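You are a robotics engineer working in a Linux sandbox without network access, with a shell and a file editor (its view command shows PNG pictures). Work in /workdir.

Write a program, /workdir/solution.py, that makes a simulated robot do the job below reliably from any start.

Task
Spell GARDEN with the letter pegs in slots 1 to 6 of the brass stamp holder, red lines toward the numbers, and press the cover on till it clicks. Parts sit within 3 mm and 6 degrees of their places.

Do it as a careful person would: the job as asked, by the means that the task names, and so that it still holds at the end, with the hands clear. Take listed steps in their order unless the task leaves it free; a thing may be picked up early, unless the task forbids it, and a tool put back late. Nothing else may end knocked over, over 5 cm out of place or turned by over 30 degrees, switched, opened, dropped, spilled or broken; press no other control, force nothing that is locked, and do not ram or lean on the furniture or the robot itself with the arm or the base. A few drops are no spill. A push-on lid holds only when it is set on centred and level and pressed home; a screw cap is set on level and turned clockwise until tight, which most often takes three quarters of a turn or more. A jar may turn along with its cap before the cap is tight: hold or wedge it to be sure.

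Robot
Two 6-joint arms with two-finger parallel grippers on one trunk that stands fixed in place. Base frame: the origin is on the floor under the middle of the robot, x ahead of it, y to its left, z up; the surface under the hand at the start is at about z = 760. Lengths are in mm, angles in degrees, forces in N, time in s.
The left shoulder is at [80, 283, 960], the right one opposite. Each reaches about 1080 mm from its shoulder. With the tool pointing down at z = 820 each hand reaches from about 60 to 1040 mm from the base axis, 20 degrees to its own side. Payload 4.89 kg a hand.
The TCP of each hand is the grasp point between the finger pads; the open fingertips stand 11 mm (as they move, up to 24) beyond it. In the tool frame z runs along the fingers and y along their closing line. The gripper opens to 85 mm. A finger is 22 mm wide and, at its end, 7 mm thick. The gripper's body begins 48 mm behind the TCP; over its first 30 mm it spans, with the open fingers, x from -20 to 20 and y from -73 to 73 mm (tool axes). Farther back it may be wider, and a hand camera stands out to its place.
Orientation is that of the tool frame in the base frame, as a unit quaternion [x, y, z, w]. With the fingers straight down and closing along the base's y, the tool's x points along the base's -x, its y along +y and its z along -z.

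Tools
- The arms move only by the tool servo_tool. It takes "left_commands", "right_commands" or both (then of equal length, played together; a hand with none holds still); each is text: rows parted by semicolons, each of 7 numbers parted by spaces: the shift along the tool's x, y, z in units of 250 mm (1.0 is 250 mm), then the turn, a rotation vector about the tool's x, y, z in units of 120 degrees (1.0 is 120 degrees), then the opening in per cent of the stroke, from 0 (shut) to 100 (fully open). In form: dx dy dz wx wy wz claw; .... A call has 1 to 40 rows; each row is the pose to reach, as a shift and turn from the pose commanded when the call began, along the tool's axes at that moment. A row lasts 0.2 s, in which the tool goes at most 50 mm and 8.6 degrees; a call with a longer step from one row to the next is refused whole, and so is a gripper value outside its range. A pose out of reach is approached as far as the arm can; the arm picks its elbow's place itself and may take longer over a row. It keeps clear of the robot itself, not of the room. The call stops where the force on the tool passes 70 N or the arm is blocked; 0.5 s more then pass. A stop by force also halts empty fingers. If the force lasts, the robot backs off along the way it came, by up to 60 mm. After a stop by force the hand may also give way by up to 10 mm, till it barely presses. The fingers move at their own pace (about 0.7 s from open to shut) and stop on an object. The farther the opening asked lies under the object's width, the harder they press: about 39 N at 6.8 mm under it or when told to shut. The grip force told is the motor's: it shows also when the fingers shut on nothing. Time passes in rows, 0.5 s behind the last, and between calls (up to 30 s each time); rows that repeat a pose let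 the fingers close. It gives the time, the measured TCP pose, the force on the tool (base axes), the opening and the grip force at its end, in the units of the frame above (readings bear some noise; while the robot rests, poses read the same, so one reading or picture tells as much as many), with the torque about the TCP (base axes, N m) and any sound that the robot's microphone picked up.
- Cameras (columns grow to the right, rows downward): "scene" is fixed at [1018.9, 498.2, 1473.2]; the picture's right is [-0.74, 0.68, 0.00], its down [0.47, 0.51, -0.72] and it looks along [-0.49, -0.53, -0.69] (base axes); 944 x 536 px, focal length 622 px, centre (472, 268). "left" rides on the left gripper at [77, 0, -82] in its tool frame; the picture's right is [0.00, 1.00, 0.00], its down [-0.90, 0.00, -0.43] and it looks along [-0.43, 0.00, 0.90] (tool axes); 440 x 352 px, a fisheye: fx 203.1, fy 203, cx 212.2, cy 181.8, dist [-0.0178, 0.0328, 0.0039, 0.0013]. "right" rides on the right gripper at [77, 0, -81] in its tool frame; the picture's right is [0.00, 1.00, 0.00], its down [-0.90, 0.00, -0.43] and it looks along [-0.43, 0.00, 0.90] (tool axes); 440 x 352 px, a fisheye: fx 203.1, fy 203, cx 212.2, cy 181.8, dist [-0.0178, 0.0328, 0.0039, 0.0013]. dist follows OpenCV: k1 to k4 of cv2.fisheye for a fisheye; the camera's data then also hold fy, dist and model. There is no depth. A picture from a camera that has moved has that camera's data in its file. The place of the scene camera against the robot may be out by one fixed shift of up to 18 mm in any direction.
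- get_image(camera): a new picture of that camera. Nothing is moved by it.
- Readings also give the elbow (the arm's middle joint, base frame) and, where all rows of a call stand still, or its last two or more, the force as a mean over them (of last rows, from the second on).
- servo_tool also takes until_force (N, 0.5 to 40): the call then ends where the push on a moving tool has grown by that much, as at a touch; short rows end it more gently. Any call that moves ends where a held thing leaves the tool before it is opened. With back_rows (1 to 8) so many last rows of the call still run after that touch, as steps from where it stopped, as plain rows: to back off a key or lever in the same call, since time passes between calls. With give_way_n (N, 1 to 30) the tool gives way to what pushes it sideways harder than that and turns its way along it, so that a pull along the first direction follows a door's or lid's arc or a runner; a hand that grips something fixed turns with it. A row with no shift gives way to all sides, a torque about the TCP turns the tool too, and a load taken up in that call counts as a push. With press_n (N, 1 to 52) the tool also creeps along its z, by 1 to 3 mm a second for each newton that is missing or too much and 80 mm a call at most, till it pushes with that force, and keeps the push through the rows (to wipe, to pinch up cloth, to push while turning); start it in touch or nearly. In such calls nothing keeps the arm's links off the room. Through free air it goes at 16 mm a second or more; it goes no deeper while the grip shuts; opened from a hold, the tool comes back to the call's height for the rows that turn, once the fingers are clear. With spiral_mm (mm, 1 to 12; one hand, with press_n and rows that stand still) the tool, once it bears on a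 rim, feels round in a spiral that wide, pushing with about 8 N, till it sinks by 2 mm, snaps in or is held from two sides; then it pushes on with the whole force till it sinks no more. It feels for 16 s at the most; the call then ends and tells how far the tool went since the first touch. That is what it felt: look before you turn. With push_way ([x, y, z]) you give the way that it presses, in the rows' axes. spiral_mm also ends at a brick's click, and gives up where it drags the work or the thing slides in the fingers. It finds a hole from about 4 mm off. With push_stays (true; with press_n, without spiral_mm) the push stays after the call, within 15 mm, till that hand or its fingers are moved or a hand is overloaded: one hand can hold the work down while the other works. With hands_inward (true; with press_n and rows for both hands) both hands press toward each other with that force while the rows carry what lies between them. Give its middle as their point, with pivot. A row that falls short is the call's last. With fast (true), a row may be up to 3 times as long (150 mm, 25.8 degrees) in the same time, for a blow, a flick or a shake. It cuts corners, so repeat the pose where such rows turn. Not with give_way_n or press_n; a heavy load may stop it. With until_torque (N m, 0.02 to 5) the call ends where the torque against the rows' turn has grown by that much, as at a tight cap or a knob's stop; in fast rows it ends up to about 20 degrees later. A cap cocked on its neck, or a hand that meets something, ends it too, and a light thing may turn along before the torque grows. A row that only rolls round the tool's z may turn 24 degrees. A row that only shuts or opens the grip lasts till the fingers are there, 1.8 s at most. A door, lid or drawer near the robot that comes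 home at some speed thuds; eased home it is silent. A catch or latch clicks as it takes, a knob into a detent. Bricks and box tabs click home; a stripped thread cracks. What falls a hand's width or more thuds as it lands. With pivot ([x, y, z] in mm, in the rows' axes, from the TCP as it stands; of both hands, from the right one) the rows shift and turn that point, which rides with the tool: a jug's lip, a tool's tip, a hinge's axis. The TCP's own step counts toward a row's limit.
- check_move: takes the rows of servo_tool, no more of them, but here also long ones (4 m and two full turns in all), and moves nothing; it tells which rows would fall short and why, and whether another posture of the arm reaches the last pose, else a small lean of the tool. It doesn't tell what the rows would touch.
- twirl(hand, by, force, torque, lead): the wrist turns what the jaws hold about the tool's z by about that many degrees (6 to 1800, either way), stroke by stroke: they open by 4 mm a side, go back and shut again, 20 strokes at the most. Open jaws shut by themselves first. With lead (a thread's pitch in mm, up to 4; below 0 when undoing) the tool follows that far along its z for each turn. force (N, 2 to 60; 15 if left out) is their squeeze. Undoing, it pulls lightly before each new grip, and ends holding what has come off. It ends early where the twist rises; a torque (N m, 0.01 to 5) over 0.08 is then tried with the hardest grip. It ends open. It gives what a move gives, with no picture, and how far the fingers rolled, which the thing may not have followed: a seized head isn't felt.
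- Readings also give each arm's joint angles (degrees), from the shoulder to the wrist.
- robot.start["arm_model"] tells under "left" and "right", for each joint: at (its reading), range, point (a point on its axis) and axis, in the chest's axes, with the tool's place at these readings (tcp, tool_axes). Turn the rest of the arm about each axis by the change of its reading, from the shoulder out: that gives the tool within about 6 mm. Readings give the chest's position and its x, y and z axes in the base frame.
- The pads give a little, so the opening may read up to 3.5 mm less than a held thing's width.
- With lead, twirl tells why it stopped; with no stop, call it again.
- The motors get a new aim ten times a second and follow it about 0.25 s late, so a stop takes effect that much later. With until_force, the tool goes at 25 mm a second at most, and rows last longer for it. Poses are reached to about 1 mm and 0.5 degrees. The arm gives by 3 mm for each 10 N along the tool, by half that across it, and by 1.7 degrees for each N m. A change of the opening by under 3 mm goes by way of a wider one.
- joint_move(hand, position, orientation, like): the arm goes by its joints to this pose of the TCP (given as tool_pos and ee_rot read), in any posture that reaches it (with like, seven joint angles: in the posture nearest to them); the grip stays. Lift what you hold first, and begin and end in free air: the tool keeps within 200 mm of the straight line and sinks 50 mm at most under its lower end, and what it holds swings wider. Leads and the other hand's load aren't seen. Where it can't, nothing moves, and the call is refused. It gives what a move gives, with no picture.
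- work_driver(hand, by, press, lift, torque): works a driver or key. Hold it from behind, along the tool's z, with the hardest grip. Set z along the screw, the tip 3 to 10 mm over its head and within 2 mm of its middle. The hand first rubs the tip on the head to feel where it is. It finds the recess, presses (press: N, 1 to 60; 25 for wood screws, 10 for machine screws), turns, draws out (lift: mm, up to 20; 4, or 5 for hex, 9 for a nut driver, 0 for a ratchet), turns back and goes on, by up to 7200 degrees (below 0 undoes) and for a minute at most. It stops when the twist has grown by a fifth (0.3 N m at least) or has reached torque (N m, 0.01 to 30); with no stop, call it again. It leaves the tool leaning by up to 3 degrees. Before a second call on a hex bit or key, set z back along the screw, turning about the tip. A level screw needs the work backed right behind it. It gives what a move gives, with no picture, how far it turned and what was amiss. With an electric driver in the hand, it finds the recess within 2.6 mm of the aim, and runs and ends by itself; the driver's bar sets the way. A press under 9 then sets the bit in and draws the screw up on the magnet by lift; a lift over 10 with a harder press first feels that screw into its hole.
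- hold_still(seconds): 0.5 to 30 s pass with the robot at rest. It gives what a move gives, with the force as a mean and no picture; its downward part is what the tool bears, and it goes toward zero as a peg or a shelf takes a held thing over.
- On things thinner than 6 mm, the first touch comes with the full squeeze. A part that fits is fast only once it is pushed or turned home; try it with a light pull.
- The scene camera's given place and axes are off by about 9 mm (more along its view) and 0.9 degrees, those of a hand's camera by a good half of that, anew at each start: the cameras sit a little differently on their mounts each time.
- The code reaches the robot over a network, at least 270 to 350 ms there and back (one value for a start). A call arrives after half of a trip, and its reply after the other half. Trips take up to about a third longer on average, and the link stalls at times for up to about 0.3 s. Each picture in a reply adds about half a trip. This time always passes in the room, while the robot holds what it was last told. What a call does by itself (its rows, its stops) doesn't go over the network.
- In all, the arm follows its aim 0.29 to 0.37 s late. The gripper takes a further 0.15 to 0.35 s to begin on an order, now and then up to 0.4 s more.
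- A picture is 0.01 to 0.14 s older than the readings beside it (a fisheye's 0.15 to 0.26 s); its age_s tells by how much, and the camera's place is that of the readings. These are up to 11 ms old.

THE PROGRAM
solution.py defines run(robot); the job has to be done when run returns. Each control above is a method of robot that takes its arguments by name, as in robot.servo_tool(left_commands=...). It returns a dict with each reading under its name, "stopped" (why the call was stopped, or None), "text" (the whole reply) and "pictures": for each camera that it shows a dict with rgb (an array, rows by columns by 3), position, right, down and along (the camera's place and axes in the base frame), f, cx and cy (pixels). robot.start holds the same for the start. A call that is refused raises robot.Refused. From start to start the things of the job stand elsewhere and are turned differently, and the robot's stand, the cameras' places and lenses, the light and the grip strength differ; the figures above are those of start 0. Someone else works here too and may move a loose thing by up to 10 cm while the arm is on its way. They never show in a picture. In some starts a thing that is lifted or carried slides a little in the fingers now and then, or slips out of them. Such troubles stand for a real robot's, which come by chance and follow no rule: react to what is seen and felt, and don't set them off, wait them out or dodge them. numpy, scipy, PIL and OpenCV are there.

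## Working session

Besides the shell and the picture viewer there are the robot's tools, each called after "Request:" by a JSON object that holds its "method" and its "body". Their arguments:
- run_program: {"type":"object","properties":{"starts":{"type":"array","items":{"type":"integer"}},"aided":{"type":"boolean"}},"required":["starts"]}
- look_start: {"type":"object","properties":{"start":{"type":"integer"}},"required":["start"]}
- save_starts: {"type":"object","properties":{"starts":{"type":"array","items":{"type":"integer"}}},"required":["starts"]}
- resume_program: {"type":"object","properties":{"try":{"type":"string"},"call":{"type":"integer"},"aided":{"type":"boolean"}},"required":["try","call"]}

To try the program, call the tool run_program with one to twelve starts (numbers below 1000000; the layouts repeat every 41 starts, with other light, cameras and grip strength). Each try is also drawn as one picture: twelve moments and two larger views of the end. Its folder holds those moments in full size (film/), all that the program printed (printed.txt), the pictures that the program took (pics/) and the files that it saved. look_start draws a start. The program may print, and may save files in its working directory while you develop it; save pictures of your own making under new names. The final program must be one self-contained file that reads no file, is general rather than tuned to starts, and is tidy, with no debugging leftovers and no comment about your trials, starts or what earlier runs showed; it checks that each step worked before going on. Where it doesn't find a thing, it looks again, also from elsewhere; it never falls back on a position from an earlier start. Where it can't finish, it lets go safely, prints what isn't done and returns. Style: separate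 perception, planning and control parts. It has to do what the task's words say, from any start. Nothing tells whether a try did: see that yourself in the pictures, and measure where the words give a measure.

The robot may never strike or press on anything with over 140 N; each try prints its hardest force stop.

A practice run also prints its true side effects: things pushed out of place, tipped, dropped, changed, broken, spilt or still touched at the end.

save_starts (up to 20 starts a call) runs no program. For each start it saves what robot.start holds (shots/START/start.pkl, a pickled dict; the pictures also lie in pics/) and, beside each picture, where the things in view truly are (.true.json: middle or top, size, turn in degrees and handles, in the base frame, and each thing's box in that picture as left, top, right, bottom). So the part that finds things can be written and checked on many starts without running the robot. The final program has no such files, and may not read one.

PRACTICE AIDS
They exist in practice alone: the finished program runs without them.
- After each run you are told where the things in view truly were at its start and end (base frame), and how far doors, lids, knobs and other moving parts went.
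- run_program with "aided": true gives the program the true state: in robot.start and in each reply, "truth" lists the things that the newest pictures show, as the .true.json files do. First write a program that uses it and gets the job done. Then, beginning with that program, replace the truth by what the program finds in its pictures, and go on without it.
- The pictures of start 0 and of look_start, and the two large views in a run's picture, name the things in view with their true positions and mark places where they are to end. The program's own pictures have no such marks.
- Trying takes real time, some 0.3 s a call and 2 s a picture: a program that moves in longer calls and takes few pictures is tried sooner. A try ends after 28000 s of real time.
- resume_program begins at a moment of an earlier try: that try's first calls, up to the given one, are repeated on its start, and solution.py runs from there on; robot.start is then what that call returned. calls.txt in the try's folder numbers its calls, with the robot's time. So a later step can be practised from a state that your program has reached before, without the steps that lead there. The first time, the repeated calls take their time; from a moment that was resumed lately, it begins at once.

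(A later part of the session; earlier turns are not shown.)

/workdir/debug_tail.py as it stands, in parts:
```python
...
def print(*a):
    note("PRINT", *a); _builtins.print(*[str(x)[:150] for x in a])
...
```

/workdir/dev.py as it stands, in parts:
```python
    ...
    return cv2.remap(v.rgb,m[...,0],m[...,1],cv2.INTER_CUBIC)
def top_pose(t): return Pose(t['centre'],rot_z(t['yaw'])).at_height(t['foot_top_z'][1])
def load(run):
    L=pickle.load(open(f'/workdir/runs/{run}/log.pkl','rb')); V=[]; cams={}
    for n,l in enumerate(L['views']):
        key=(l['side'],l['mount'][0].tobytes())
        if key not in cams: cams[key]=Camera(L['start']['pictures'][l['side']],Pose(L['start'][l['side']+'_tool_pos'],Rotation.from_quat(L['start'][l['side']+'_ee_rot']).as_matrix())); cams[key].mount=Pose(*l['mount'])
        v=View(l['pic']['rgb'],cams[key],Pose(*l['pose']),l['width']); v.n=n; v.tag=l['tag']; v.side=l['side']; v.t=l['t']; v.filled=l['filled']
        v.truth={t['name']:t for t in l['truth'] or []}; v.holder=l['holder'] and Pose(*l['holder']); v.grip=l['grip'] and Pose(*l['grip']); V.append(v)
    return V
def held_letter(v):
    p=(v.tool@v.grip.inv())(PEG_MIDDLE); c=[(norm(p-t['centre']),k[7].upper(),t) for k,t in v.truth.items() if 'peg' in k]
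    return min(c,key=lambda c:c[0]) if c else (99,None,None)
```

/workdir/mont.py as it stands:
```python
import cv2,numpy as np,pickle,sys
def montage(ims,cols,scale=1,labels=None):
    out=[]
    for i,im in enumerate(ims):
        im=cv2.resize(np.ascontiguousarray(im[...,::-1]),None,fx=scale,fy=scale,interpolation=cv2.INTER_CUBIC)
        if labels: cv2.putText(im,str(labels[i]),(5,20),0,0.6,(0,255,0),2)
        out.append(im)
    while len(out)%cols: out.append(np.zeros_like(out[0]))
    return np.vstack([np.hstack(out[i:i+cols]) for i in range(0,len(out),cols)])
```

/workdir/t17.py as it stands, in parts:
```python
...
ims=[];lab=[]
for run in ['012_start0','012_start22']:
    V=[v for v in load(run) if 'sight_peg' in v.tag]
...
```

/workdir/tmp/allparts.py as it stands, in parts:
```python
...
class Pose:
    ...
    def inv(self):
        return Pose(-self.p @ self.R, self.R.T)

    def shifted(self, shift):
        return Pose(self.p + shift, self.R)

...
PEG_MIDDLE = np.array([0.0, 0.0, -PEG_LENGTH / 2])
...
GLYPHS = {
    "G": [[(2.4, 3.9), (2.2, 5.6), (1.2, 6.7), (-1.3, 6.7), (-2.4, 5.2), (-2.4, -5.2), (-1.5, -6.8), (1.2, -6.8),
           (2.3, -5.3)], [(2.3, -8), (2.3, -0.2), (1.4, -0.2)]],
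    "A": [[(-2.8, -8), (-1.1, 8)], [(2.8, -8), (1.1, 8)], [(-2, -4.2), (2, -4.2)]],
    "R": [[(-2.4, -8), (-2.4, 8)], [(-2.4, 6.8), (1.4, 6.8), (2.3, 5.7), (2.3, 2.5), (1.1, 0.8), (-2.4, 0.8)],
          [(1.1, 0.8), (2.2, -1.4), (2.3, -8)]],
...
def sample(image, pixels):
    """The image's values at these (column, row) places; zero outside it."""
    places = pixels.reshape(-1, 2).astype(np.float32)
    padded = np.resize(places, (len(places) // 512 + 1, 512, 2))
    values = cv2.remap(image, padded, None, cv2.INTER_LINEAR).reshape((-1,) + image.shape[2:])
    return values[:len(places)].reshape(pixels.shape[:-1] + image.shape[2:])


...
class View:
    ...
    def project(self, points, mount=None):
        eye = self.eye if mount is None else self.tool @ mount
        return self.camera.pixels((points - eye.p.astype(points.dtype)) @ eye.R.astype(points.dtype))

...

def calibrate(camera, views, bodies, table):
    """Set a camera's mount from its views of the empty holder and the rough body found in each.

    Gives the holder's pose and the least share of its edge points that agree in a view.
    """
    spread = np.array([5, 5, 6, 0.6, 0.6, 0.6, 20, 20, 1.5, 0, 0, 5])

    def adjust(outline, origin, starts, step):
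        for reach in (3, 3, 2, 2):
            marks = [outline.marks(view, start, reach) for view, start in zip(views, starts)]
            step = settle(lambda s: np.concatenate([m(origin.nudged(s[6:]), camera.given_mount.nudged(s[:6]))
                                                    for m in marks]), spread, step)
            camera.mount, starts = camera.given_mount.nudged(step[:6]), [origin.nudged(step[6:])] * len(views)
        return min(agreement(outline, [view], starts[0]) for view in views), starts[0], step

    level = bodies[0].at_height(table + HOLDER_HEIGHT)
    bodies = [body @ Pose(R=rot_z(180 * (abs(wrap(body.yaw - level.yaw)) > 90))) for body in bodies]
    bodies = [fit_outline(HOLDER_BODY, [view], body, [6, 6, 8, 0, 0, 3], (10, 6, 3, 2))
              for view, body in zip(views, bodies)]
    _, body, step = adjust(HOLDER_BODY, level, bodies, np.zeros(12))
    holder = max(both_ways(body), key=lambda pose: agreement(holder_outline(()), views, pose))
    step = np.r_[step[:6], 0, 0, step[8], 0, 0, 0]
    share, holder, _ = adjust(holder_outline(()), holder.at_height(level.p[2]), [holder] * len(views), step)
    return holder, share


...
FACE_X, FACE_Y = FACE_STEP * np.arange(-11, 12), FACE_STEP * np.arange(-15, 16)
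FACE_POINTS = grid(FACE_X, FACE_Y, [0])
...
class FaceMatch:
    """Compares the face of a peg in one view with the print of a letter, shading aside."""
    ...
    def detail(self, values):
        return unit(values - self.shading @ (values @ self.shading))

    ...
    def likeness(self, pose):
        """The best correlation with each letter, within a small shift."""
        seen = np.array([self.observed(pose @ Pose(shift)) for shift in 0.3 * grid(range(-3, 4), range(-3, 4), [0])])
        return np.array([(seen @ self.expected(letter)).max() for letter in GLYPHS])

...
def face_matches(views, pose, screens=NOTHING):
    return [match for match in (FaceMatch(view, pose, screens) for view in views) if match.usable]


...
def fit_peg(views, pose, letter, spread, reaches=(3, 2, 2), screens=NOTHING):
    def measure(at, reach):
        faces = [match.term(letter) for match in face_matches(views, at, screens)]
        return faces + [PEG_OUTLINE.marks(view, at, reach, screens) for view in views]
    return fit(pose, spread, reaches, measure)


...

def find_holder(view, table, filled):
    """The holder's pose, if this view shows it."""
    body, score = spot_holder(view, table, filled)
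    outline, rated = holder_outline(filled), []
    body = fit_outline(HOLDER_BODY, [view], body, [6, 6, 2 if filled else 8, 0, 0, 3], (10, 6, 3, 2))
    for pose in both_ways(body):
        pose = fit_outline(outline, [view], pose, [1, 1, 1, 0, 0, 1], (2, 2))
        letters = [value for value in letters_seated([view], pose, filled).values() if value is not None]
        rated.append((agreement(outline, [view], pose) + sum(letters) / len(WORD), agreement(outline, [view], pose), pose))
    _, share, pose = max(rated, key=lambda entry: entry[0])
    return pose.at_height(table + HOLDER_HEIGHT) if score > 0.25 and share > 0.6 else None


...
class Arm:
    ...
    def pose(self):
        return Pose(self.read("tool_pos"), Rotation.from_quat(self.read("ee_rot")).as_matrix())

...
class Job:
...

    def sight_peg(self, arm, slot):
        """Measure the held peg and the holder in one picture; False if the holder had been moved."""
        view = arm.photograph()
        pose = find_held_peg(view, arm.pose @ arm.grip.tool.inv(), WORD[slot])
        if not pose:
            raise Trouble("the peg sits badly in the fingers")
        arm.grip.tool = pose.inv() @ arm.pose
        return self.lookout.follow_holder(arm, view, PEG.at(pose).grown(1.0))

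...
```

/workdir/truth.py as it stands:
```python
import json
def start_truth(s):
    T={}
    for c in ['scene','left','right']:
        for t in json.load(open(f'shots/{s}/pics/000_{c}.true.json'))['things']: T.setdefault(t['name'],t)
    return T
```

View /workdir/tmp/a.png

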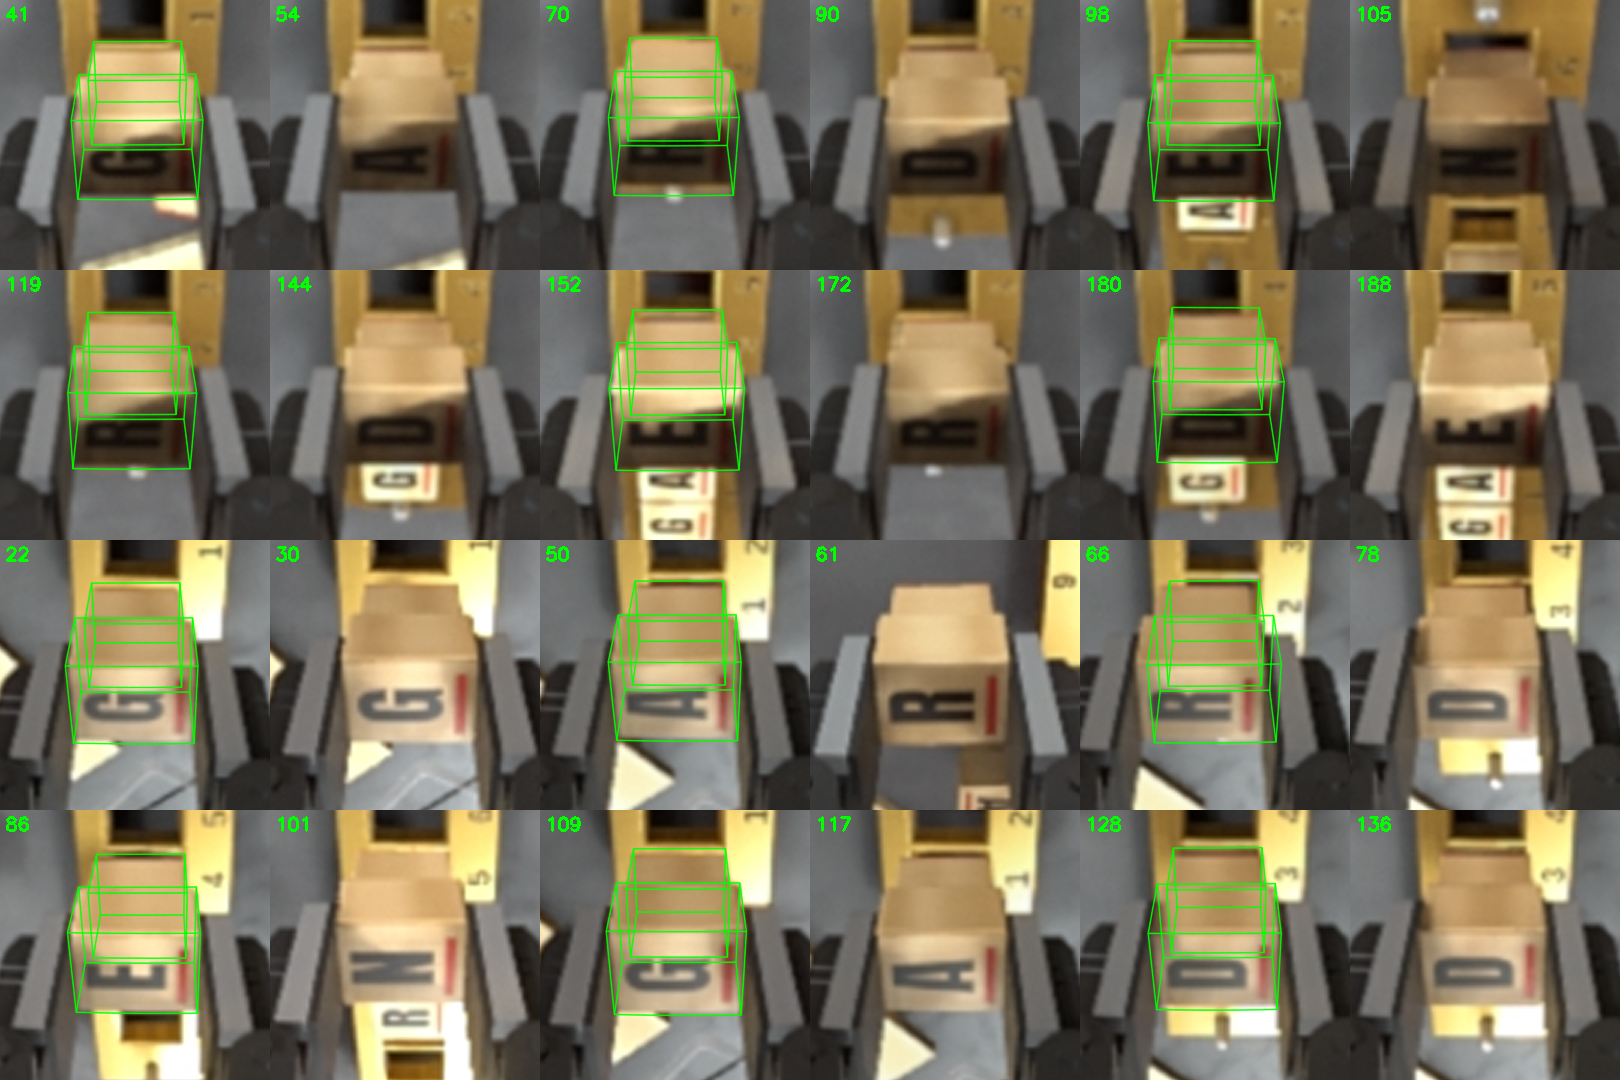

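```bash
cd /workdir && cat > t18.py <<'EOF'
from dev import *
import allparts as A
runs=['011_start1','011_start22','012_start0','012_start22']
cases=[]
for run in runs:
    for v in load(run):
        if 'sight_peg' in v.tag:
            e=v.tool@v.grip.inv(); d,L,t=held_letter(v)
            r=v.tool.inv()@e
            off=r(PEG_MIDDLE*.5)[1]
            e=v.tool@r.shifted([0,-off,0])
            if L: cases.append(('held',v,e,L,[1.5,.7,.5,.7,1.5,1]))
        elif 'calibrate' not in v.tag and 'find_holder' not in v.tag and v.n%2:
            for k,t in v.truth.items():
                if 'peg' in k and t['tilt']<3 and t['foot_top_z'][1]<810:
                    p=top_pose(t); m=face_matches([v],p)
                    if m and m[0].sharpness>.55 and not v.grip: cases.append(('near' if m[0].sharpness>1.2 else 'far',v,p,k[7].upper(),[1,1,1,0,0,1]))
print(len(cases))
cases=[(a,v,fit_peg([v],p,L,s),L) for a,v,p,L,s in cases[::2]]
def mk(size,offs):
    K=cv2.getStructuringElement(cv2.MORPH_ELLIPSE,size) if size else None
    def observed(self,pose):
        g=sample(self.view.rgb,self.view.project(pose(FACE_POINTS)))[:,1].reshape(len(FACE_X),-1)+offs
        if size: g=g/cv2.morphologyEx(g,cv2.MORPH_CLOSE,K)
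        return self.detail(g.ravel()[self.seen])
    return observed
for size,offs in [(None,0),((9,9),5),((11,11),5),((13,13),5),((15,15),5),((9,13),5),((7,15),5),((3,15),5),((1,17),5)]:
    A.FaceMatch.observed=mk(size,offs); out={}
    for a,v,p,L in cases:
        m=face_matches([v],p)
        if not m: continue
        l=m[0].likeness(p); i=list(GLYPHS).index(L); w=np.delete(l,i).max()
        out.setdefault(a,[]).append((l[i],(1-w)/(1-l[i])))
    print(size,*['\n    %s n%d like %s ratio %s'%(a,len(x),np.percentile(np.array(x)[:,0],[2,10,50]).round(3),np.percentile(np.array(x)[:,1],[2,10,50])) for a,x in out.items()])
EOF
time python t18.py
```

```text
Traceback (most recent call last):
  File "/workdir/t18.py", line 6, in <module>
    for v in load(run):
             ~~~~^^^^^
  File "/workdir/dev.py", line 43, in load
    L=pickle.load(open(f'/workdir/runs/{run}/log.pkl','rb')); V=[]; cams={}
                  ~~~~^^^^^^^^^^^^^^^^^^^^^^^^^^^^^^^^^^^^^
FileNotFoundError: [Errno 2] No such file or directory: '/workdir/runs/011_start1/log.pkl'

real	0m0.329s
user	0m0.476s
sys	0m0.048s
```

```bash
cd /workdir && ls runs/011_start1 runs/011_start22 runs/012_start0; sed -i "s/runs=\[.*/runs=['012_start0','012_start22']/" t18.py; time python t18.py
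```

```text
runs/011_start1:
calls.txt
film
film.png
notes.txt
pics
printed.txt
solution.py

runs/011_start22:
calls.txt
film
film.png
notes.txt
pics
printed.txt
solution.py

runs/012_start0:
calls.txt
film
film.png
log.pkl
notes.txt
pics
printed.txt
solution.py
533
None 
    far n138 like [0.93 0.96 0.98] ratio [1.11 1.47 2.97] 
    near n73 like [0.96 0.97 0.98] ratio [1.41 2.35 5.72] 
    held n56 like [0.7  0.76 0.83] ratio [1.   1.05 1.16]
(9, 9) 
    far n138 like [0.71 0.78 0.9 ] ratio [0.91 0.98 1.52] 
    near n73 like [0.91 0.93 0.98] ratio [1.07 1.56 5.91] 
    held n56 like [0.85 0.9  0.94] ratio [0.91 1.4  1.81]
(11, 11) 
    far n138 like [0.82 0.87 0.93] ratio [0.94 1.14 1.73] 
    near n73 like [0.94 0.95 0.98] ratio [1.37 1.64 5.63] 
    held n56 like [0.84 0.89 0.91] ratio [0.96 1.31 1.48]
(13, 13) 
    far n138 like [0.9  0.92 0.97] ratio [0.99 1.32 2.26] 
    near n73 like [0.97 0.97 0.98] ratio [1.69 2.57 6.31] 
    held n56 like [0.86 0.88 0.9 ] ratio [1.2  1.27 1.43]
(15, 15) 
    far n138 like [0.93 0.95 0.97] ratio [1.06 1.38 2.7 ] 
    near n73 like [0.97 0.98 0.99] ratio [1.63 2.96 6.47] 
    held n56 like [0.85 0.86 0.9 ] ratio [1.2  1.22 1.4 ]
(9, 13) 
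    far n138 like [0.89 0.92 0.96] ratio [1.02 1.33 2.2 ] 
    near n73 like [0.97 0.98 0.98] ratio [1.64 2.82 6.9 ] 
    held n56 like [0.88 0.93 0.95] ratio [1.34 1.42 1.88]
(7, 15) 
    far n138 like [0.92 0.95 0.97] ratio [1.12 1.37 2.64] 
    near n73 like [0.96 0.98 0.99] ratio [1.51 2.85 7.29] 
    held n56 like [0.85 0.92 0.96] ratio [1.22 1.32 1.99]
(3, 15) 
    far n138 like [0.91 0.94 0.96] ratio [1.08 1.21 2.17] 
    near n73 like [0.95 0.96 0.97] ratio [1.24 2.   4.91] 
    held n56 like [0.81 0.9  0.96] ratio [1.08 1.26 1.89]
(1, 17) 
    far n138 like [0.91 0.94 0.96] ratio [1.04 1.15 2.17] 
    near n73 like [0.92 0.93 0.95] ratio [1.21 1.37 2.62] 
    held n56 like [0.75 0.89 0.94] ratio [1.02 1.08 1.7 ]
real	0m32.101s
user	0m31.736s
sys	0m0.547s
```

```bash
cd /workdir && sed -i "s/^for size,offs in .*/for size,offs in [((7,17),5),((9,15),5),((9,17),5),((7,21),5),((5,19),5)]:/" t18.py; time python t18.py; grep -n "sight_peg\|find_held_peg\|PRINT" runs/011_start1/notes.txt | cut -c1-170 | head -60
```

```text
533
(7, 17) 
    far n138 like [0.93 0.95 0.97] ratio [1.09 1.36 2.72] 
    near n73 like [0.96 0.97 0.99] ratio [1.5  2.87 7.34] 
    held n56 like [0.85 0.92 0.96] ratio [1.18 1.31 1.91]
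(9, 15) 
    far n138 like [0.92 0.95 0.97] ratio [1.09 1.38 2.67] 
    near n73 like [0.97 0.98 0.99] ratio [1.56 2.81 7.05] 
    held n56 like [0.87 0.92 0.95] ratio [1.24 1.34 1.83]
(9, 17) 
    far n138 like [0.93 0.95 0.97] ratio [1.1  1.38 2.73] 
    near n73 like [0.96 0.98 0.99] ratio [1.52 2.82 7.13] 
    held n56 like [0.84 0.92 0.95] ratio [1.2  1.32 1.8 ]
(7, 21) 
    far n138 like [0.93 0.96 0.98] ratio [1.13 1.35 2.84] 
    near n73 like [0.96 0.97 0.99] ratio [1.47 2.73 7.16] 
    held n56 like [0.79 0.91 0.96] ratio [0.98 1.2  1.84]
(5, 19) 
    far n138 like [0.93 0.95 0.97] ratio [1.09 1.29 2.71] 
    near n73 like [0.96 0.97 0.99] ratio [1.4  2.77 6.7 ] 
    held n56 like [0.79 0.9  0.96] ratio [0.98 1.19 1.99]
53: 115.2    view22 left set_letter/insert/sight_peg [679.6  -0.9 868.5]
54: 115.2    < find_held_peg None cpu 0.1
55: 115.2  PRINT set_letter: the peg sits badly in the fingers
69: 136.3  PRINT set_letter: the peg is not where it was
93: 157.2    view28 right set_letter/insert/sight_peg [684.8  -1.3 870.6]
94: 157.2    < find_held_peg <[682.23  -1.22 856.87] yaw 173.9 z[-0.   -0.01  1.  ]> cpu 0.1
98: 160.9    view29 right set_letter/insert/sight_peg [686.   -0.1 835.2]
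99: 160.9    < find_held_peg <[683.39  -0.09 821.5 ] yaw 173.6 z[-0.04  0.    1.  ]> cpu 0.1
121: 190.5    view32 left set_letter/insert/sight_peg [659.1  -1.2 868. ]
122: 190.5    < find_held_peg None cpu 0.1
123: 190.5  PRINT set_letter: the peg sits badly in the fingers
144: 220.3    view34 right set_letter/insert/sight_peg [656.7   5.9 872.8]
145: 220.3    < find_held_peg <[658.45   4.54 858.9 ] yaw 173.3 z[ 0. -0.  1.]> cpu 0.1
149: 223.9    view35 right set_letter/insert/sight_peg [657.1   3.9 835.5]
150: 223.9    < find_held_peg <[658.95   3.52 821.61] yaw 173.3 z[-0.01 -0.    1.  ]> cpu 0.1
174: 249.8    view38 right set_letter/insert/sight_peg [635.8   4.9 869.1]
175: 249.8    < find_held_peg None cpu 0.1
176: 249.8  PRINT set_letter: the peg sits badly in the fingers
196: 278.6    view40 right set_letter/insert/sight_peg [631.6   2.8 869.9]
197: 278.6    < find_held_peg <[635.09   2.42 856.43] yaw 173.0 z[-0.    0.01  1.  ]> cpu 0.1
201: 282.2    view41 right set_letter/insert/sight_peg [633.    4.5 834.5]
202: 282.2    < find_held_peg <[636.56   4.28 820.95] yaw 174.0 z[-0.01  0.    1.  ]> cpu 0.1
231: 332.1    view47 left set_letter/insert/sight_peg [613.4  10.3 868.2]
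232: 332.1    < find_held_peg <[614.46  10.13 857.35] yaw 173.5 z[0.   0.01 1.  ]> cpu 0.1
236: 335.7    view48 left set_letter/insert/sight_peg [613.5   8.3 831.7]
237: 335.7    < find_held_peg None cpu 0.1
238: 335.7  PRINT set_letter: the peg sits badly in the fingers
259: 366.0    view50 right set_letter/insert/sight_peg [608.7  12.8 869.8]
260: 366.0    < find_held_peg <[613.07  12.05 856.88] yaw 174.7 z[-0.01  0.    1.  ]> cpu 0.1
264: 369.6    view51 right set_letter/insert/sight_peg [610.9   6.4 835.1]
265: 369.6    < find_held_peg <[615.25   5.79 822.16] yaw 173.6 z[-0.01 -0.    1.  ]> cpu 0.1
287: 396.6    view54 left set_letter/insert/sight_peg [591.2   8.7 875.7]
288: 396.6    < find_held_peg None cpu 0.1
289: 396.6  PRINT set_letter: the peg sits badly in the fingers
308: 426.7    view56 right set_letter/insert/sight_peg [595.6   8.3 870.2]
309: 426.7    < find_held_peg <[596.38   8.24 857.64] yaw 174.2 z[ 0.   -0.01  1.  ]> cpu 0.1
313: 430.4    view57 right set_letter/insert/sight_peg [596.5   9.1 835.8]
314: 430.4    < find_held_peg <[597.28   9.   823.21] yaw 173.7 z[-0.04 -0.    1.  ]> cpu 0.1
320: 435.5    view58 right set_letter/insert/sight_peg [592.7   9.8 833.8]
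321: 435.5    < find_held_peg <[592.91   9.6  821.22] yaw 173.9 z[-0. -0.  1.]> cpu 0.1
344: 456.6    view61 right set_letter/insert/sight_peg [572.9  11.2 870.8]
345: 456.6    < find_held_peg None cpu 0.1
346: 456.6  PRINT set_letter: the peg sits badly in the fingers
365: 479.8    view63 right set_letter/insert/sight_peg [567.7  10.3 871.7]
366: 479.8    < find_held_peg None cpu 0.1
367: 479.8  PRINT set_letter: the peg sits badly in the fingers
386: 502.8    view65 right set_letter/insert/sight_peg [567.6  10.3 869.2]
387: 502.8    < find_held_peg <[572.9    9.86 857.7 ] yaw 173.4 z[-0.01 -0.    1.  ]> cpu 0.1
391: 506.4    view66 right set_letter/insert/sight_peg [564.9  11.5 832.2]
392: 506.4    < find_held_peg <[573.02  11.19 817.38] yaw 173.5 z[-0.01 -0.    1.  ]> cpu 0.1
398: 511.4    view67 right set_letter/insert/sight_peg [561.6  12.8 835.2]
399: 511.4    < find_held_peg None cpu 0.1
400: 511.4  PRINT set_letter: the peg sits badly in the fingers
420: 536.2    view69 right set_letter/insert/sight_peg [568.   12.1 868.3]
421: 536.2    < find_held_peg <[571.55  12.1  856.73] yaw 173.9 z[0.01 0.   1.  ]> cpu 0.1
425: 539.9    view70 right set_letter/insert/sight_peg [565.9  12.  831.6]
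426: 539.9    < find_held_peg <[569.71  12.05 820.1 ] yaw 173.9 z[-0.02 -0.01  1.  ]> cpu 0.1
432: 544.8    view71 right set_letter/insert/sight_peg [565.9  11.5 831.3]
433: 544.8    < find_held_peg <[569.63  11.54 819.73] yaw 173.4 z[-0.03 -0.    1.  ]> cpu 0.1
472: 617.8  PRINT GARDEN is set and the cover has clicked on.
real	0m26.066s
user	0m25.730s
sys	0m0.528s
```

```bash
cd /workdir && sed -n '80,118p;296,472p' runs/011_start1/notes.txt | cut -c1-230 | grep -v "letters_seated"
```

```text
 144.4   > candidate [G]
 144.4   < candidate Peg(G mid [650.04 -60.4  779.3 ] yaw 174.3 z[0. 0. 1.] like 0.97 ev 2.02) cpu 0.0
 144.4   > pick_peg [Peg(G mid [650.04 -60.4  779.3 ] yaw 174.3 z[0. 0. 1.] like 0.97 ev 2.02)
            Pickup(right w26 open 38 cost 2.4 <[ 0.    0.   13.01] yaw -0.0 z[ 0.  0. -1.]>)]
 148.1    view27 right persist/set_letter/pick_peg [652.3 -58.1 841.4]
 148.1    < confirm_peg Peg(G mid [650.53 -60.92 778.82] yaw 174.2 z[0. 0. 1.] like 0.98 ev 2.12) cpu 0.1
 148.1    > take [right <[650.53 -60.92 810.33] yaw 174.2 z[ 0.  0. -1.]>]
 151.9       . right 11 {'until_force': 4} [653.4 -59.9 810.9] err [2.87 1.02 0.57] F [-0.3, -0.2, 0.5] M [0.0, -0.03, 0.02] w 38.3 0.0 []
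 153.7         TRUE letter g peg [650.0, -59.0, 779.0] yaw 174.0 tilt 0 [760.0, 797.0]
 153.7       . right 1 {} [653.4 -59.8 811.1] err [2.87 1.12 0.77] F [0.7, -0.2, 0.5] M [-0.01, 0.0, 0.02] w 25.6 22.7 []
 153.7   < pick_peg right cpu 0.1
 153.7   > insert [right 0]
 157.2        TRUE letter g peg [682.0, -1.0, 838.0] yaw 173.0 tilt 0 [819.0, 857.0]
 157.2    view28 right set_letter/insert/sight_peg [684.8  -1.3 870.6]
 157.2    < find_held_peg <[682.23  -1.22 856.87] yaw 173.9 z[-0.   -0.01  1.  ]> cpu 0.1
 157.2    < track_holder <[626.08   5.12 780.13] yaw 173.4 z[0. 0. 1.]> cpu 0.0
 160.9        TRUE letter g peg [683.0, 0.0, 803.0] yaw 173.0 tilt 0 [784.0, 821.0]
 160.9      . right 10 {'until_force': 4} [686.   -0.1 835.2] err [2.69 1.04 0.34] F [0.1, 0.7, -1.1] M [0.02, -0.01, -0.03] w 25.6 23.0 []
 160.9    view29 right set_letter/insert/sight_peg [686.   -0.1 835.2]
 160.9    < find_held_peg <[683.39  -0.09 821.5 ] yaw 173.6 z[-0.04  0.    1.  ]> cpu 0.1
 160.9    < track_holder <[626.36   5.06 780.13] yaw 173.5 z[0. 0. 1.]> cpu 0.0
 165.3        TRUE letter g peg [681.0, -1.0, 780.0] yaw 173.0 tilt 3 [761.0, 799.0]
 165.3      . right 13 {'until_force': 8} [685.7  -1.4 812. ] err [ 1.58 -0.18  4.28] F [-3.0, -0.3, 1.5] M [-0.01, 0.03, 0.11] w 25.6 22.6 ['stopped in row 13 (right hand): the force on the tool changed by as much as was asked; t
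 167.4        TRUE letter g peg [681.0, -1.0, 779.0] yaw 173.0 tilt 0 [761.0, 798.0]
 167.4      . right 1 {} [687.2  -1.2 811.7] err [ 3.08  0.02 -0.3 ] F [0.5, -1.0, -0.1] M [-0.03, -0.01, -0.03] w 34.1 0.1 []
 169.2    > check_seated [right 0]
 169.2     view30 right set_letter/insert/check_seated [687.6   0.3 845.1]
 169.2     < track_holder <[625.91   4.91 780.13] yaw 173.4 z[0. 0. 1.]> cpu 0.0
 169.2  > set_letter [1]
 169.2   > candidate [A]
 169.2   < candidate Peg(A mid [547.21 263.68 786.64] yaw -87.3 z[0. 0. 1.] like 0.95 ev 0.80) cpu 0.0
 169.2   > pick_peg [Peg(A mid [547.21 263.68 786.64] yaw -87.3 z[0. 0. 1.] like 0.95 ev 0.80)
            Pickup(left w26 open 38 cost 1.8 <[ 2.    0.   13.01] yaw -0.0 z[ 0.  0. -1.]>)]
 179.0    view31 left persist/set_letter/pick_peg [548.2 259.7 842.6]
 179.0    < confirm_peg Peg(A mid [547.4  264.41 786.05] yaw -86.7 z[0. 0. 1.] like 0.97 ev 1.48) cpu 0.1
 179.0    > take [left <[547.51 262.41 817.56] yaw -86.7 z[ 0.  0. -1.]>]
 182.3       . left 9 {'until_force': 4} [548.5 263.1 815.7] err [ 0.99  0.69 -1.86] F [-0.2, 0.0, -0.7] M [0.0, 0.06, -0.01] w 37.9 0.1 []
 183.9       . left 1 {} [548.5 263.  815.8] err [ 0.99  0.59 -1.76] F [0.4, 0.3, 0.3] M [0.0, -0.04, -0.01] w 26.3 23.0 []
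 183.9   < pick_peg left cpu 0.2
 408.4   > candidate [E]
 408.4   < candidate Peg(E mid [599.23 -80.24 776.89] yaw 173.0 z[ 0.   -0.01  1.  ] like 0.00 ev 0.00) cpu 0.0
 408.4   > pick_peg [Peg(E mid [599.23 -80.24 776.89] yaw 173.0 z[ 0.   -0.01  1.  ] like 0.00 ev 0.00)
            Pickup(right w26 open 38 cost 2.2 <[ 2.    0.   13.01] yaw -0.0 z[ 0.  0. -1.]>)]
 417.6    view55 right persist/set_letter/pick_peg [599.8 -80.7 844. ]
 417.6    < confirm_peg Peg(E mid [598.77 -80.86 776.81] yaw 173.4 z[0. 0. 1.] like 0.98 ev 2.01) cpu 0.1
 417.6    > take [right <[596.78 -80.63 808.32] yaw 173.4 z[ 0.  0. -1.]>]
 421.4       . right 11 {'until_force': 4} [598.8 -79.9 808. ] err [ 2.02  0.73 -0.32] F [0.0, -0.2, 0.0] M [0.03, -0.03, -0.03] w 38.1 0.0 []
 422.9       . right 1 {} [598.8 -79.9 808.1] err [ 2.02  0.73 -0.22] F [-0.7, -0.4, -0.1] M [-0.02, -0.02, -0.03] w 26.1 22.5 []
 422.9   < pick_peg right cpu 0.2
 422.9   > insert [right 4]
 426.7        TRUE letter e peg [594.0, 9.0, 841.0] yaw 173.0 tilt 0 [822.0, 859.0]
 426.7    view56 right set_letter/insert/sight_peg [595.6   8.3 870.2]
 426.7    < find_held_peg <[596.38   8.24 857.64] yaw 174.2 z[ 0.   -0.01  1.  ]> cpu 0.1
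 426.7    < track_holder <[626.27   5.61 780.13] yaw 173.5 z[0. 0. 1.]> cpu 0.0
 430.4        TRUE letter e peg [596.0, 9.0, 806.0] yaw 173.0 tilt 0 [787.0, 824.0]
 430.4      . right 10 {'until_force': 4} [596.5   9.1 835.8] err [ 3.8  -0.44  2.11] F [-0.8, -0.7, -0.3] M [0.01, 0.02, 0.0] w 26.1 23.0 []
 430.4    view57 right set_letter/insert/sight_peg [596.5   9.1 835.8]
 430.4    < find_held_peg <[597.28   9.   823.21] yaw 173.7 z[-0.04 -0.    1.  ]> cpu 0.1
 430.4    < track_holder <[626.51   5.31 780.13] yaw 173.4 z[0. 0. 1.]> cpu 0.0
 433.9        TRUE letter e peg [591.0, 10.0, 798.0] yaw 172.0 tilt 2 [779.0, 817.0]
 433.9      . right 15 {'until_force': 8} [593.5   9.6 827.5] err [ 0.05  0.35 20.76] F [1.4, 0.2, 1.3] M [0.02, -0.05, 0.03] w 26.1 22.6 ['stopped in row 10 (right hand): the force on the tool changed by as much as was asked; the
 435.5        TRUE letter e peg [591.0, 10.0, 804.0] yaw 172.0 tilt 2 [785.0, 823.0]
 435.5      . right 3 {'until_force': 8} [592.7   9.8 833.8] err [-0.75  0.55  0.06] F [0.1, 0.1, 0.1] M [0.04, 0.02, 0.0] w 26.1 23.0 []
 435.5    view58 right set_letter/insert/sight_peg [592.7   9.8 833.8]
 435.5    < find_held_peg <[592.91   9.6  821.22] yaw 173.9 z[-0. -0.  1.]> cpu 0.1
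 435.5    < track_holder <[626.28   5.59 780.13] yaw 173.5 z[0. 0. 1.]> cpu 0.0
 439.1        TRUE letter e peg [594.0, 9.0, 791.0] yaw 172.0 tilt 2 [772.0, 810.0]
 439.1      . right 13 {'until_force': 8} [595.5   9.6 820.9] err [ 2.21  0.02 14.19] F [0.4, 0.2, 0.5] M [-0.03, -0.08, 0.04] w 26.1 23.0 ['stopped in row 11 (right hand): the force on the tool changed by as much as was asked; th
 440.9        TRUE letter e peg [593.0, 9.0, 779.0] yaw 173.0 tilt 0 [761.0, 798.0]
 440.9      . right 1 {} [595.5   9.6 821. ] err [2.21 0.02 0.1 ] F [0.6, 0.1, 0.4] M [-0.01, 0.0, -0.01] w 33.9 0.0 []
 442.4    > check_seated [right 4]
 442.4     view59 right set_letter/insert/check_seated [596.3   8.9 846.8]
 442.4     < track_holder <[626.26   5.55 780.13] yaw 173.6 z[0. 0. 1.]> cpu 0.0
 442.4  > set_letter [5]
 442.4   > candidate [N]
 442.4   < candidate Peg(N mid [ 725.12 -265.79  786.3 ] yaw -143.3 z[0. 0. 1.] like 0.98 ev 1.67) cpu 0.0
 442.4   > pick_peg [Peg(N mid [ 725.12 -265.79  786.3 ] yaw -143.3 z[0. 0. 1.] like 0.98 ev 1.67)
            Pickup(right w26 open 38 cost 2.3 <[ 2.    0.   13.01] yaw -0.0 z[ 0.  0. -1.]>)]
 447.2    view60 right persist/set_letter/pick_peg [ 724.3 -267.2  845.7]
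 447.2    < confirm_peg Peg(N mid [ 725.43 -265.71  786.45] yaw -143.1 z[0. 0. 1.] like 0.99 ev 1.97) cpu 0.1
 447.2    > take [right <[ 723.83 -266.91  817.96] yaw -143.1 z[ 0.  0. -1.]>]
 450.5       . right 9 {'until_force': 4} [ 726.5 -266.5  819.9] err [2.67 0.41 1.94] F [-0.4, -0.1, -0.7] M [0.0, 0.0, 0.01] w 37.8 0.1 []
 452.1         TRUE letter n peg [726.0, -267.0, 787.0] yaw -143.0 tilt 0 [768.0, 805.0]
 452.1       . right 1 {} [ 726.5 -266.5  820.1] err [2.67 0.41 2.14] F [0.8, -1.2, -0.3] M [0.03, -0.02, -0.03] w 25.9 23.1 []
 452.1   < pick_peg right cpu 0.2
 452.1   > insert [right 5]
 456.6        TRUE letter n peg [572.0, 11.0, 837.0] yaw 174.0 tilt 0 [819.0, 856.0]
 456.6    view61 right set_letter/insert/sight_peg [572.9  11.2 870.8]
 456.6    < find_held_peg None cpu 0.1
 456.6  PRINT set_letter: the peg sits badly in the fingers
 456.6  > put_down [right]
 460.0       TRUE letter n peg [602.0, -82.0, 840.0] yaw 174.0 tilt 0 [822.0, 859.0]
 464.8       TRUE letter n peg [603.0, -81.0, 779.0] yaw 174.0 tilt 0 [760.0, 797.0]
 464.8     . right 21 {'until_force': 3} [603.8 -81.4 812.2] err [3.35 0.08 4.81] F [-0.3, 0.6, 0.0] M [0.01, 0.02, 0.0] w 25.9 22.6 ['stopped in row 20 (right hand): the force on the tool changed by as much as was asked; the comm
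 466.4     . right 1 {} [603.7 -82.1 812.3] err [-0.1 -0.7  0.1] F [0.5, -0.7, 0.0] M [0.01, -0.02, 0.0] w 36.1 0.1 []
 468.1  > set_letter [5]
 468.1   > candidate [N]
 468.1   < candidate Peg(N mid [603.55 -80.06 778.55] yaw 173.5 z[ 0. -0.  1.] like 0.00 ev 0.00) cpu 0.0
 468.1   > pick_peg [Peg(N mid [603.55 -80.06 778.55] yaw 173.5 z[ 0. -0.  1.] like 0.00 ev 0.00)
            Pickup(right w26 open 38 cost 2.2 <[ 2.    0.   13.01] yaw -0.0 z[ 0.  0. -1.]>)]
 470.4    view62 right persist/set_letter/pick_peg [601.4 -80.6 842.7]
 470.4    < confirm_peg Peg(N mid [603.54 -81.86 778.34] yaw 174.8 z[0. 0. 1.] like 0.98 ev 2.23) cpu 0.1
 470.4    > take [right <[601.55 -81.68 809.85] yaw 174.8 z[ 0.  0. -1.]>]
 474.2       . right 11 {'until_force': 4} [599.9 -81.2 811. ] err [-1.65  0.48  1.15] F [1.1, -0.9, 0.1] M [0.03, 0.0, -0.02] w 38.1 0.0 []
 476.0       . right 1 {} [600.  -82.5 810.9] err [-1.55 -0.82  1.05] F [0.2, -0.1, -0.2] M [-0.01, -0.01, 0.02] w 26.1 22.9 []
 476.0   < pick_peg right cpu 0.1
 476.0   > insert [right 5]
 479.8        TRUE letter n peg [571.0, 11.0, 839.0] yaw 174.0 tilt 0 [821.0, 858.0]
 479.8    view63 right set_letter/insert/sight_peg [567.7  10.3 871.7]
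 479.8    < find_held_peg None cpu 0.1
 479.8  PRINT set_letter: the peg sits badly in the fingers
 479.8  > put_down [right]
 483.1       TRUE letter n peg [598.0, -82.0, 839.0] yaw 174.0 tilt 0 [821.0, 858.0]
 488.2       TRUE letter n peg [599.0, -81.0, 779.0] yaw 174.0 tilt 0 [760.0, 797.0]
 488.2     . right 21 {'until_force': 3} [596.  -80.3 810.9] err [-0.65  0.17  4.58] F [-0.4, -0.3, -0.2] M [-0.03, 0.0, 0.01] w 26.1 22.3 ['stopped in row 21 (right hand): the force on the tool changed by as much as was asked; th
 489.8     . right 1 {} [596.  -80.3 810.9] err [-0.65  0.17  0.  ] F [0.7, 0.2, -0.3] M [0.05, 0.01, -0.04] w 35.9 0.1 []
 491.5  > set_letter [5]
 491.5   > candidate [N]
 491.5   < candidate Peg(N mid [599.55 -79.65 778.34] yaw 173.9 z[-0. -0.  1.] like 0.00 ev 0.00) cpu 0.0
 491.5   > pick_peg [Peg(N mid [599.55 -79.65 778.34] yaw 173.9 z[-0. -0.  1.] like 0.00 ev 0.00)
            Pickup(right w26 open 38 cost 2.2 <[ 2.    0.   13.01] yaw -0.0 z[ 0.  0. -1.]>)]
 493.8    view64 right persist/set_letter/pick_peg [597.  -80.2 842.8]
 493.8    < confirm_peg Peg(N mid [599.68 -80.73 778.4 ] yaw 175.1 z[0. 0. 1.] like 0.99 ev 2.22) cpu 0.1
 493.8    > take [right <[597.69 -80.55 809.91] yaw 175.1 z[ 0.  0. -1.]>]
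 497.5       . right 11 {'until_force': 4} [594.9 -80.4 808.5] err [-2.79  0.15 -1.41] F [0.0, 0.5, -1.0] M [-0.02, 0.01, -0.01] w 38.0 0.1 []
 499.0       . right 1 {} [594.9 -80.4 808.5] err [-2.79  0.15 -1.41] F [-0.1, -0.2, -0.5] M [-0.03, -0.01, -0.01] w 25.9 22.4 []
 499.0   < pick_peg right cpu 0.2
 499.0   > insert [right 5]
 502.8        TRUE letter n peg [572.0, 10.0, 839.0] yaw 173.0 tilt 0 [821.0, 858.0]
 502.8    view65 right set_letter/insert/sight_peg [567.6  10.3 869.2]
 502.8    < find_held_peg <[572.9    9.86 857.7 ] yaw 173.4 z[-0.01 -0.    1.  ]> cpu 0.1
 502.8    < track_holder <[625.68   5.62 780.13] yaw 173.6 z[0. 0. 1.]> cpu 0.0
 506.4        TRUE letter n peg [569.0, 11.0, 802.0] yaw 174.0 tilt 0 [784.0, 821.0]
 506.4      . right 10 {'until_force': 4} [564.9  11.5 832.2] err [-0.96 -0.74 -0.49] F [0.1, -0.7, -0.4] M [0.01, 0.01, 0.01] w 25.9 22.7 []
 506.4    view66 right set_letter/insert/sight_peg [564.9  11.5 832.2]
 506.4    < find_held_peg <[573.02  11.19 817.38] yaw 173.5 z[-0.01 -0.    1.  ]> cpu 0.1
 506.4    < track_holder <[626.13   5.51 780.13] yaw 173.6 z[0. 0. 1.]> cpu 0.0
 509.8        TRUE letter n peg [566.0, 12.0, 798.0] yaw 174.0 tilt 1 [780.0, 817.0]
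 509.8      . right 13 {'until_force': 8} [562.6  11.6 828.2] err [-0.86 -0.38 19.19] F [-1.5, -0.2, 1.6] M [0.01, 0.03, 0.02] w 25.9 22.6 ['stopped in row 10 (right hand): the force on the tool changed by as much as was asked; th
 511.4        TRUE letter n peg [566.0, 13.0, 805.0] yaw 174.0 tilt 1 [787.0, 824.0]
 511.4      . right 3 {'until_force': 8} [561.6  12.8 835.2] err [-1.86  0.82 -0.81] F [0.4, -0.7, 0.4] M [0.0, 0.0, 0.01] w 25.9 22.6 []
 511.4    view67 right set_letter/insert/sight_peg [561.6  12.8 835.2]
 511.4    < find_held_peg None cpu 0.1
 511.4  PRINT set_letter: the peg sits badly in the fingers
 511.4  > put_down [right]
 515.5       TRUE letter n peg [594.0, -81.0, 842.0] yaw 174.0 tilt 1 [823.0, 861.0]
 520.6       TRUE letter n peg [595.0, -79.0, 779.0] yaw 174.0 tilt 1 [760.0, 797.0]
 520.6     . right 21 {'until_force': 3} [591.3 -79.  808.4] err [-0.61  0.33  1.27] F [-0.4, -0.4, 2.0] M [0.01, 0.01, -0.04] w 25.9 23.0 []
 522.8       TRUE letter n peg [595.0, -79.0, 778.0] yaw 174.0 tilt 0 [760.0, 797.0]
 522.8     . right 1 {} [591.2 -79.1 806.9] err [-0.71  0.23 -0.23] F [-0.6, 0.9, 0.5] M [0.01, -0.02, -0.01] w 35.8 0.0 []
 524.6  > set_letter [5]
 524.6   > candidate [N]
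 524.6   < candidate Peg(N mid [599.61 -79.46 775.09] yaw 173.6 z[-0.01  0.    1.  ] like 0.00 ev 0.00) cpu 0.0
 524.6   > pick_peg [Peg(N mid [599.61 -79.46 775.09] yaw 173.6 z[-0.01  0.    1.  ] like 0.00 ev 0.00)
            Pickup(right w26 open 38 cost 2.2 <[ 2.    0.   13.01] yaw -0.0 z[ 0.  0. -1.]>)]
 526.8    view68 right persist/set_letter/pick_peg [596.6 -79.2 843.1]
 526.8    < confirm_peg Peg(N mid [597.39 -79.4  775.04] yaw 174.4 z[0. 0. 1.] like 0.98 ev 2.21) cpu 0.1
 526.8    > take [right <[595.4  -79.21 806.55] yaw 174.4 z[ 0.  0. -1.]>]
 530.8       . right 12 {'until_force': 4} [595.  -78.7 805.4] err [-0.4   0.51 -1.15] F [-0.5, 0.5, 0.2] M [0.03, -0.01, 0.02] w 38.1 0.0 []
 532.4       . right 1 {} [595.  -78.7 805.4] err [-0.4   0.51 -1.15] F [0.2, 0.2, -0.2] M [-0.02, -0.01, -0.04] w 25.8 23.0 []
 532.4   < pick_peg right cpu 0.1
 532.4   > insert [right 5]
 536.2        TRUE letter n peg [568.0, 12.0, 841.0] yaw 174.0 tilt 0 [823.0, 860.0]
 536.2    view69 right set_letter/insert/sight_peg [568.   12.1 868.3]
 536.2    < find_held_peg <[571.55  12.1  856.73] yaw 173.9 z[0.01 0.   1.  ]> cpu 0.1
 536.2    < track_holder <[625.79   5.42 780.13] yaw 173.5 z[0. 0. 1.]> cpu 0.0
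 539.9        TRUE letter n peg [566.0, 12.0, 805.0] yaw 173.0 tilt 1 [786.0, 824.0]
 539.9      . right 10 {'until_force': 4} [565.9  12.  831.6] err [-1.55  0.32 -1.06] F [0.8, 0.3, -0.3] M [0.01, 0.03, -0.01] w 25.8 22.8 []
 539.9    view70 right set_letter/insert/sight_peg [565.9  12.  831.6]
 539.9    < find_held_peg <[569.71  12.05 820.1 ] yaw 173.9 z[-0.02 -0.01  1.  ]> cpu 0.1
 539.9    < track_holder <[625.83   5.45 780.13] yaw 173.5 z[0. 0. 1.]> cpu 0.0
 543.2        TRUE letter n peg [566.0, 12.0, 799.0] yaw 173.0 tilt 0 [780.0, 817.0]
 543.2      . right 13 {'until_force': 8} [566.4  11.9 825.2] err [-1.17  0.19 19.5 ] F [0.4, -0.5, 0.9] M [-0.01, -0.02, -0.02] w 25.8 23.3 ['stopped in row 10 (right hand): the force on the tool changed by as much as was asked; 
 544.8        TRUE letter n peg [566.0, 12.0, 805.0] yaw 173.0 tilt 0 [786.0, 823.0]
 544.8      . right 3 {'until_force': 8} [565.9  11.5 831.3] err [-1.67 -0.21 -1.4 ] F [-0.1, 0.4, -0.1] M [0.0, -0.02, -0.02] w 25.8 22.7 []
 544.8    view71 right set_letter/insert/sight_peg [565.9  11.5 831.3]
 544.8    < find_held_peg <[569.63  11.54 819.73] yaw 173.4 z[-0.03 -0.    1.  ]> cpu 0.1
 544.8    < track_holder <[626.02   5.14 780.13] yaw 173.4 z[0. 0. 1.]> cpu 0.0
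 548.1        TRUE letter n peg [566.0, 12.0, 798.0] yaw 173.0 tilt 1 [780.0, 817.0]
 548.1      . right 13 {'until_force': 8} [567.1  12.3 825.1] err [-0.93  0.8  19.29] F [-0.9, -1.0, 0.5] M [-0.01, -0.04, -0.01] w 25.8 23.1 ['stopped in row 10 (right hand): the force on the tool changed by as much as was asked;
 556.9        TRUE letter n peg [572.0, 12.0, 779.0] yaw 173.0 tilt 0 [761.0, 798.0]
 556.9      . right 3 {'press_n': 10, 'spiral_mm': 3} [572.   11.6 806.1] err [  3.97   0.1  -19.  ] F [-1.4, -0.5, 0.8] M [0.02, 0.03, -0.02] w 25.8 22.8 ['the right tool went since the first touch: [5.2, 0.3, -18.9]', 'stopped i
 558.4      . right 1 {} [572.   11.6 806.1] err [0. 0. 0.] F [0.6, 0.4, -0.2] M [-0.01, -0.02, 0.02] w 34.0 0.1 []
 560.2    > check_seated [right 5]
 560.2     view72 right set_letter/insert/check_seated [571.4  10.4 843. ]
 560.2     < track_holder <[626.28   5.52 780.13] yaw 173.5 z[0. 0. 1.]> cpu 0.0
 560.2  > proofread []
 567.1     . right 1 {} [631.4  49.4 848. ] err [ 0.42 -0.46 -0.54] F [-0.6, -0.6, 0.1] M [0.01, -0.04, -0.01] w 85.2 0.0 []
 567.1   view73 right persist/proofread/look [631.4  49.4 848. ]
 567.1   < track_holder <[625.97   5.54 780.13] yaw 173.6 z[0. 0. 1.]> cpu 0.0
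 567.1  > set_cover []
 567.1   > examine_cover []
 572.3    view74 right set_cover/examine_cover/look [ 620.  -344.6  865.5]
 576.4    view75 right set_cover/examine_cover/look [ 591.4 -370.   887.2]
 580.5    view76 right set_cover/examine_cover/look [ 586.9 -331.7  867.9]
 580.5   > pick_cover [Pickup(right w24 open 36 cost 1.9 <[ 0.    0.   31.13] yaw -90.0 z[ 0.  0. -1.]>)]
 590.3    view77 right persist/set_cover/pick_cover [ 601.2 -353.6  843.5]
 590.3    > take [right <[ 598.49 -353.89  819.36] yaw 65.7 z[-0.04  0.02 -1.  ]>]
 593.8       . right 10 {'until_force': 4} [ 598.1 -354.   818.5] err [-0.39 -0.11 -0.86] F [-0.2, 0.8, 0.2] M [0.04, -0.01, 0.01] w 40.2 0.0 []
 595.5       . right 1 {} [ 598.1 -353.9  818.6] err [-0.39 -0.01 -0.76] F [0.4, -0.1, 0.3] M [0.03, 0.01, 0.0] w 23.6 23.4 []
 595.5   < pick_cover right cpu 0.1
 595.5   > press_on [right <[ 0.  0. 24.] yaw -0.0 z[0. 0. 1.]>]
 600.3        TRUE clear cover [624.0, 7.0, 848.0] yaw 173.0 tilt 1 [822.0, 874.0]
 600.3    view78 right set_cover/press_on/sight_cover [624.3   6.9 877.2]
 600.3    < track_holder <[626.76   5.17 780.13] yaw 173.6 z[0. 0. 1.]> cpu 0.0
 603.4        TRUE clear cover [625.0, 7.0, 823.0] yaw 174.0 tilt 1 [798.0, 849.0]
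 603.4      . right 8 {'until_force': 4} [625.1   6.4 853. ] err [-0.86  1.12 -1.  ] F [-0.1, -0.4, -0.2] M [-0.03, -0.01, 0.01] w 23.6 22.5 []
 603.4    view79 right set_cover/press_on/sight_cover [625.1   6.4 853. ]
 603.4    < track_holder <[626.61   5.16 780.13] yaw 173.5 z[0. 0. 1.]> cpu 0.0
 608.0        TRUE stamp holder [626.0, 9.0, 778.0] yaw 174.0 tilt 0 [760.0, 795.0]
 608.0        TRUE clear cover [626.0, 6.0, 805.0] yaw 174.0 tilt 0 [780.0, 830.0]
 608.0      . right 14 {'until_force': 6} [625.8   5.2 834.4] err [0.2  0.23 2.63] F [0.6, -1.8, 1.6] M [0.12, 0.03, -0.04] w 23.6 22.6 ['heard: snap', 'stopped in row 14 (right hand): the force on the tool changed by as much as w
 610.0      . right 6 {'until_force': 15} [625.9   5.  834.3] err [0.3  0.03 8.53] F [-2.6, -1.3, 1.0] M [0.03, 0.03, -0.04] w 23.6 22.6 ['stopped in row 6 (right hand): the force on the tool changed by as much as was asked; the c
 611.6      . right 1 {} [626.8   5.4 834.3] err [1.2  0.43 0.  ] F [-0.3, -0.7, 0.5] M [0.0, 0.0, -0.01] w 39.5 0.1 []
 617.8  PRINT GARDEN is set and the cover has clicked on.
```

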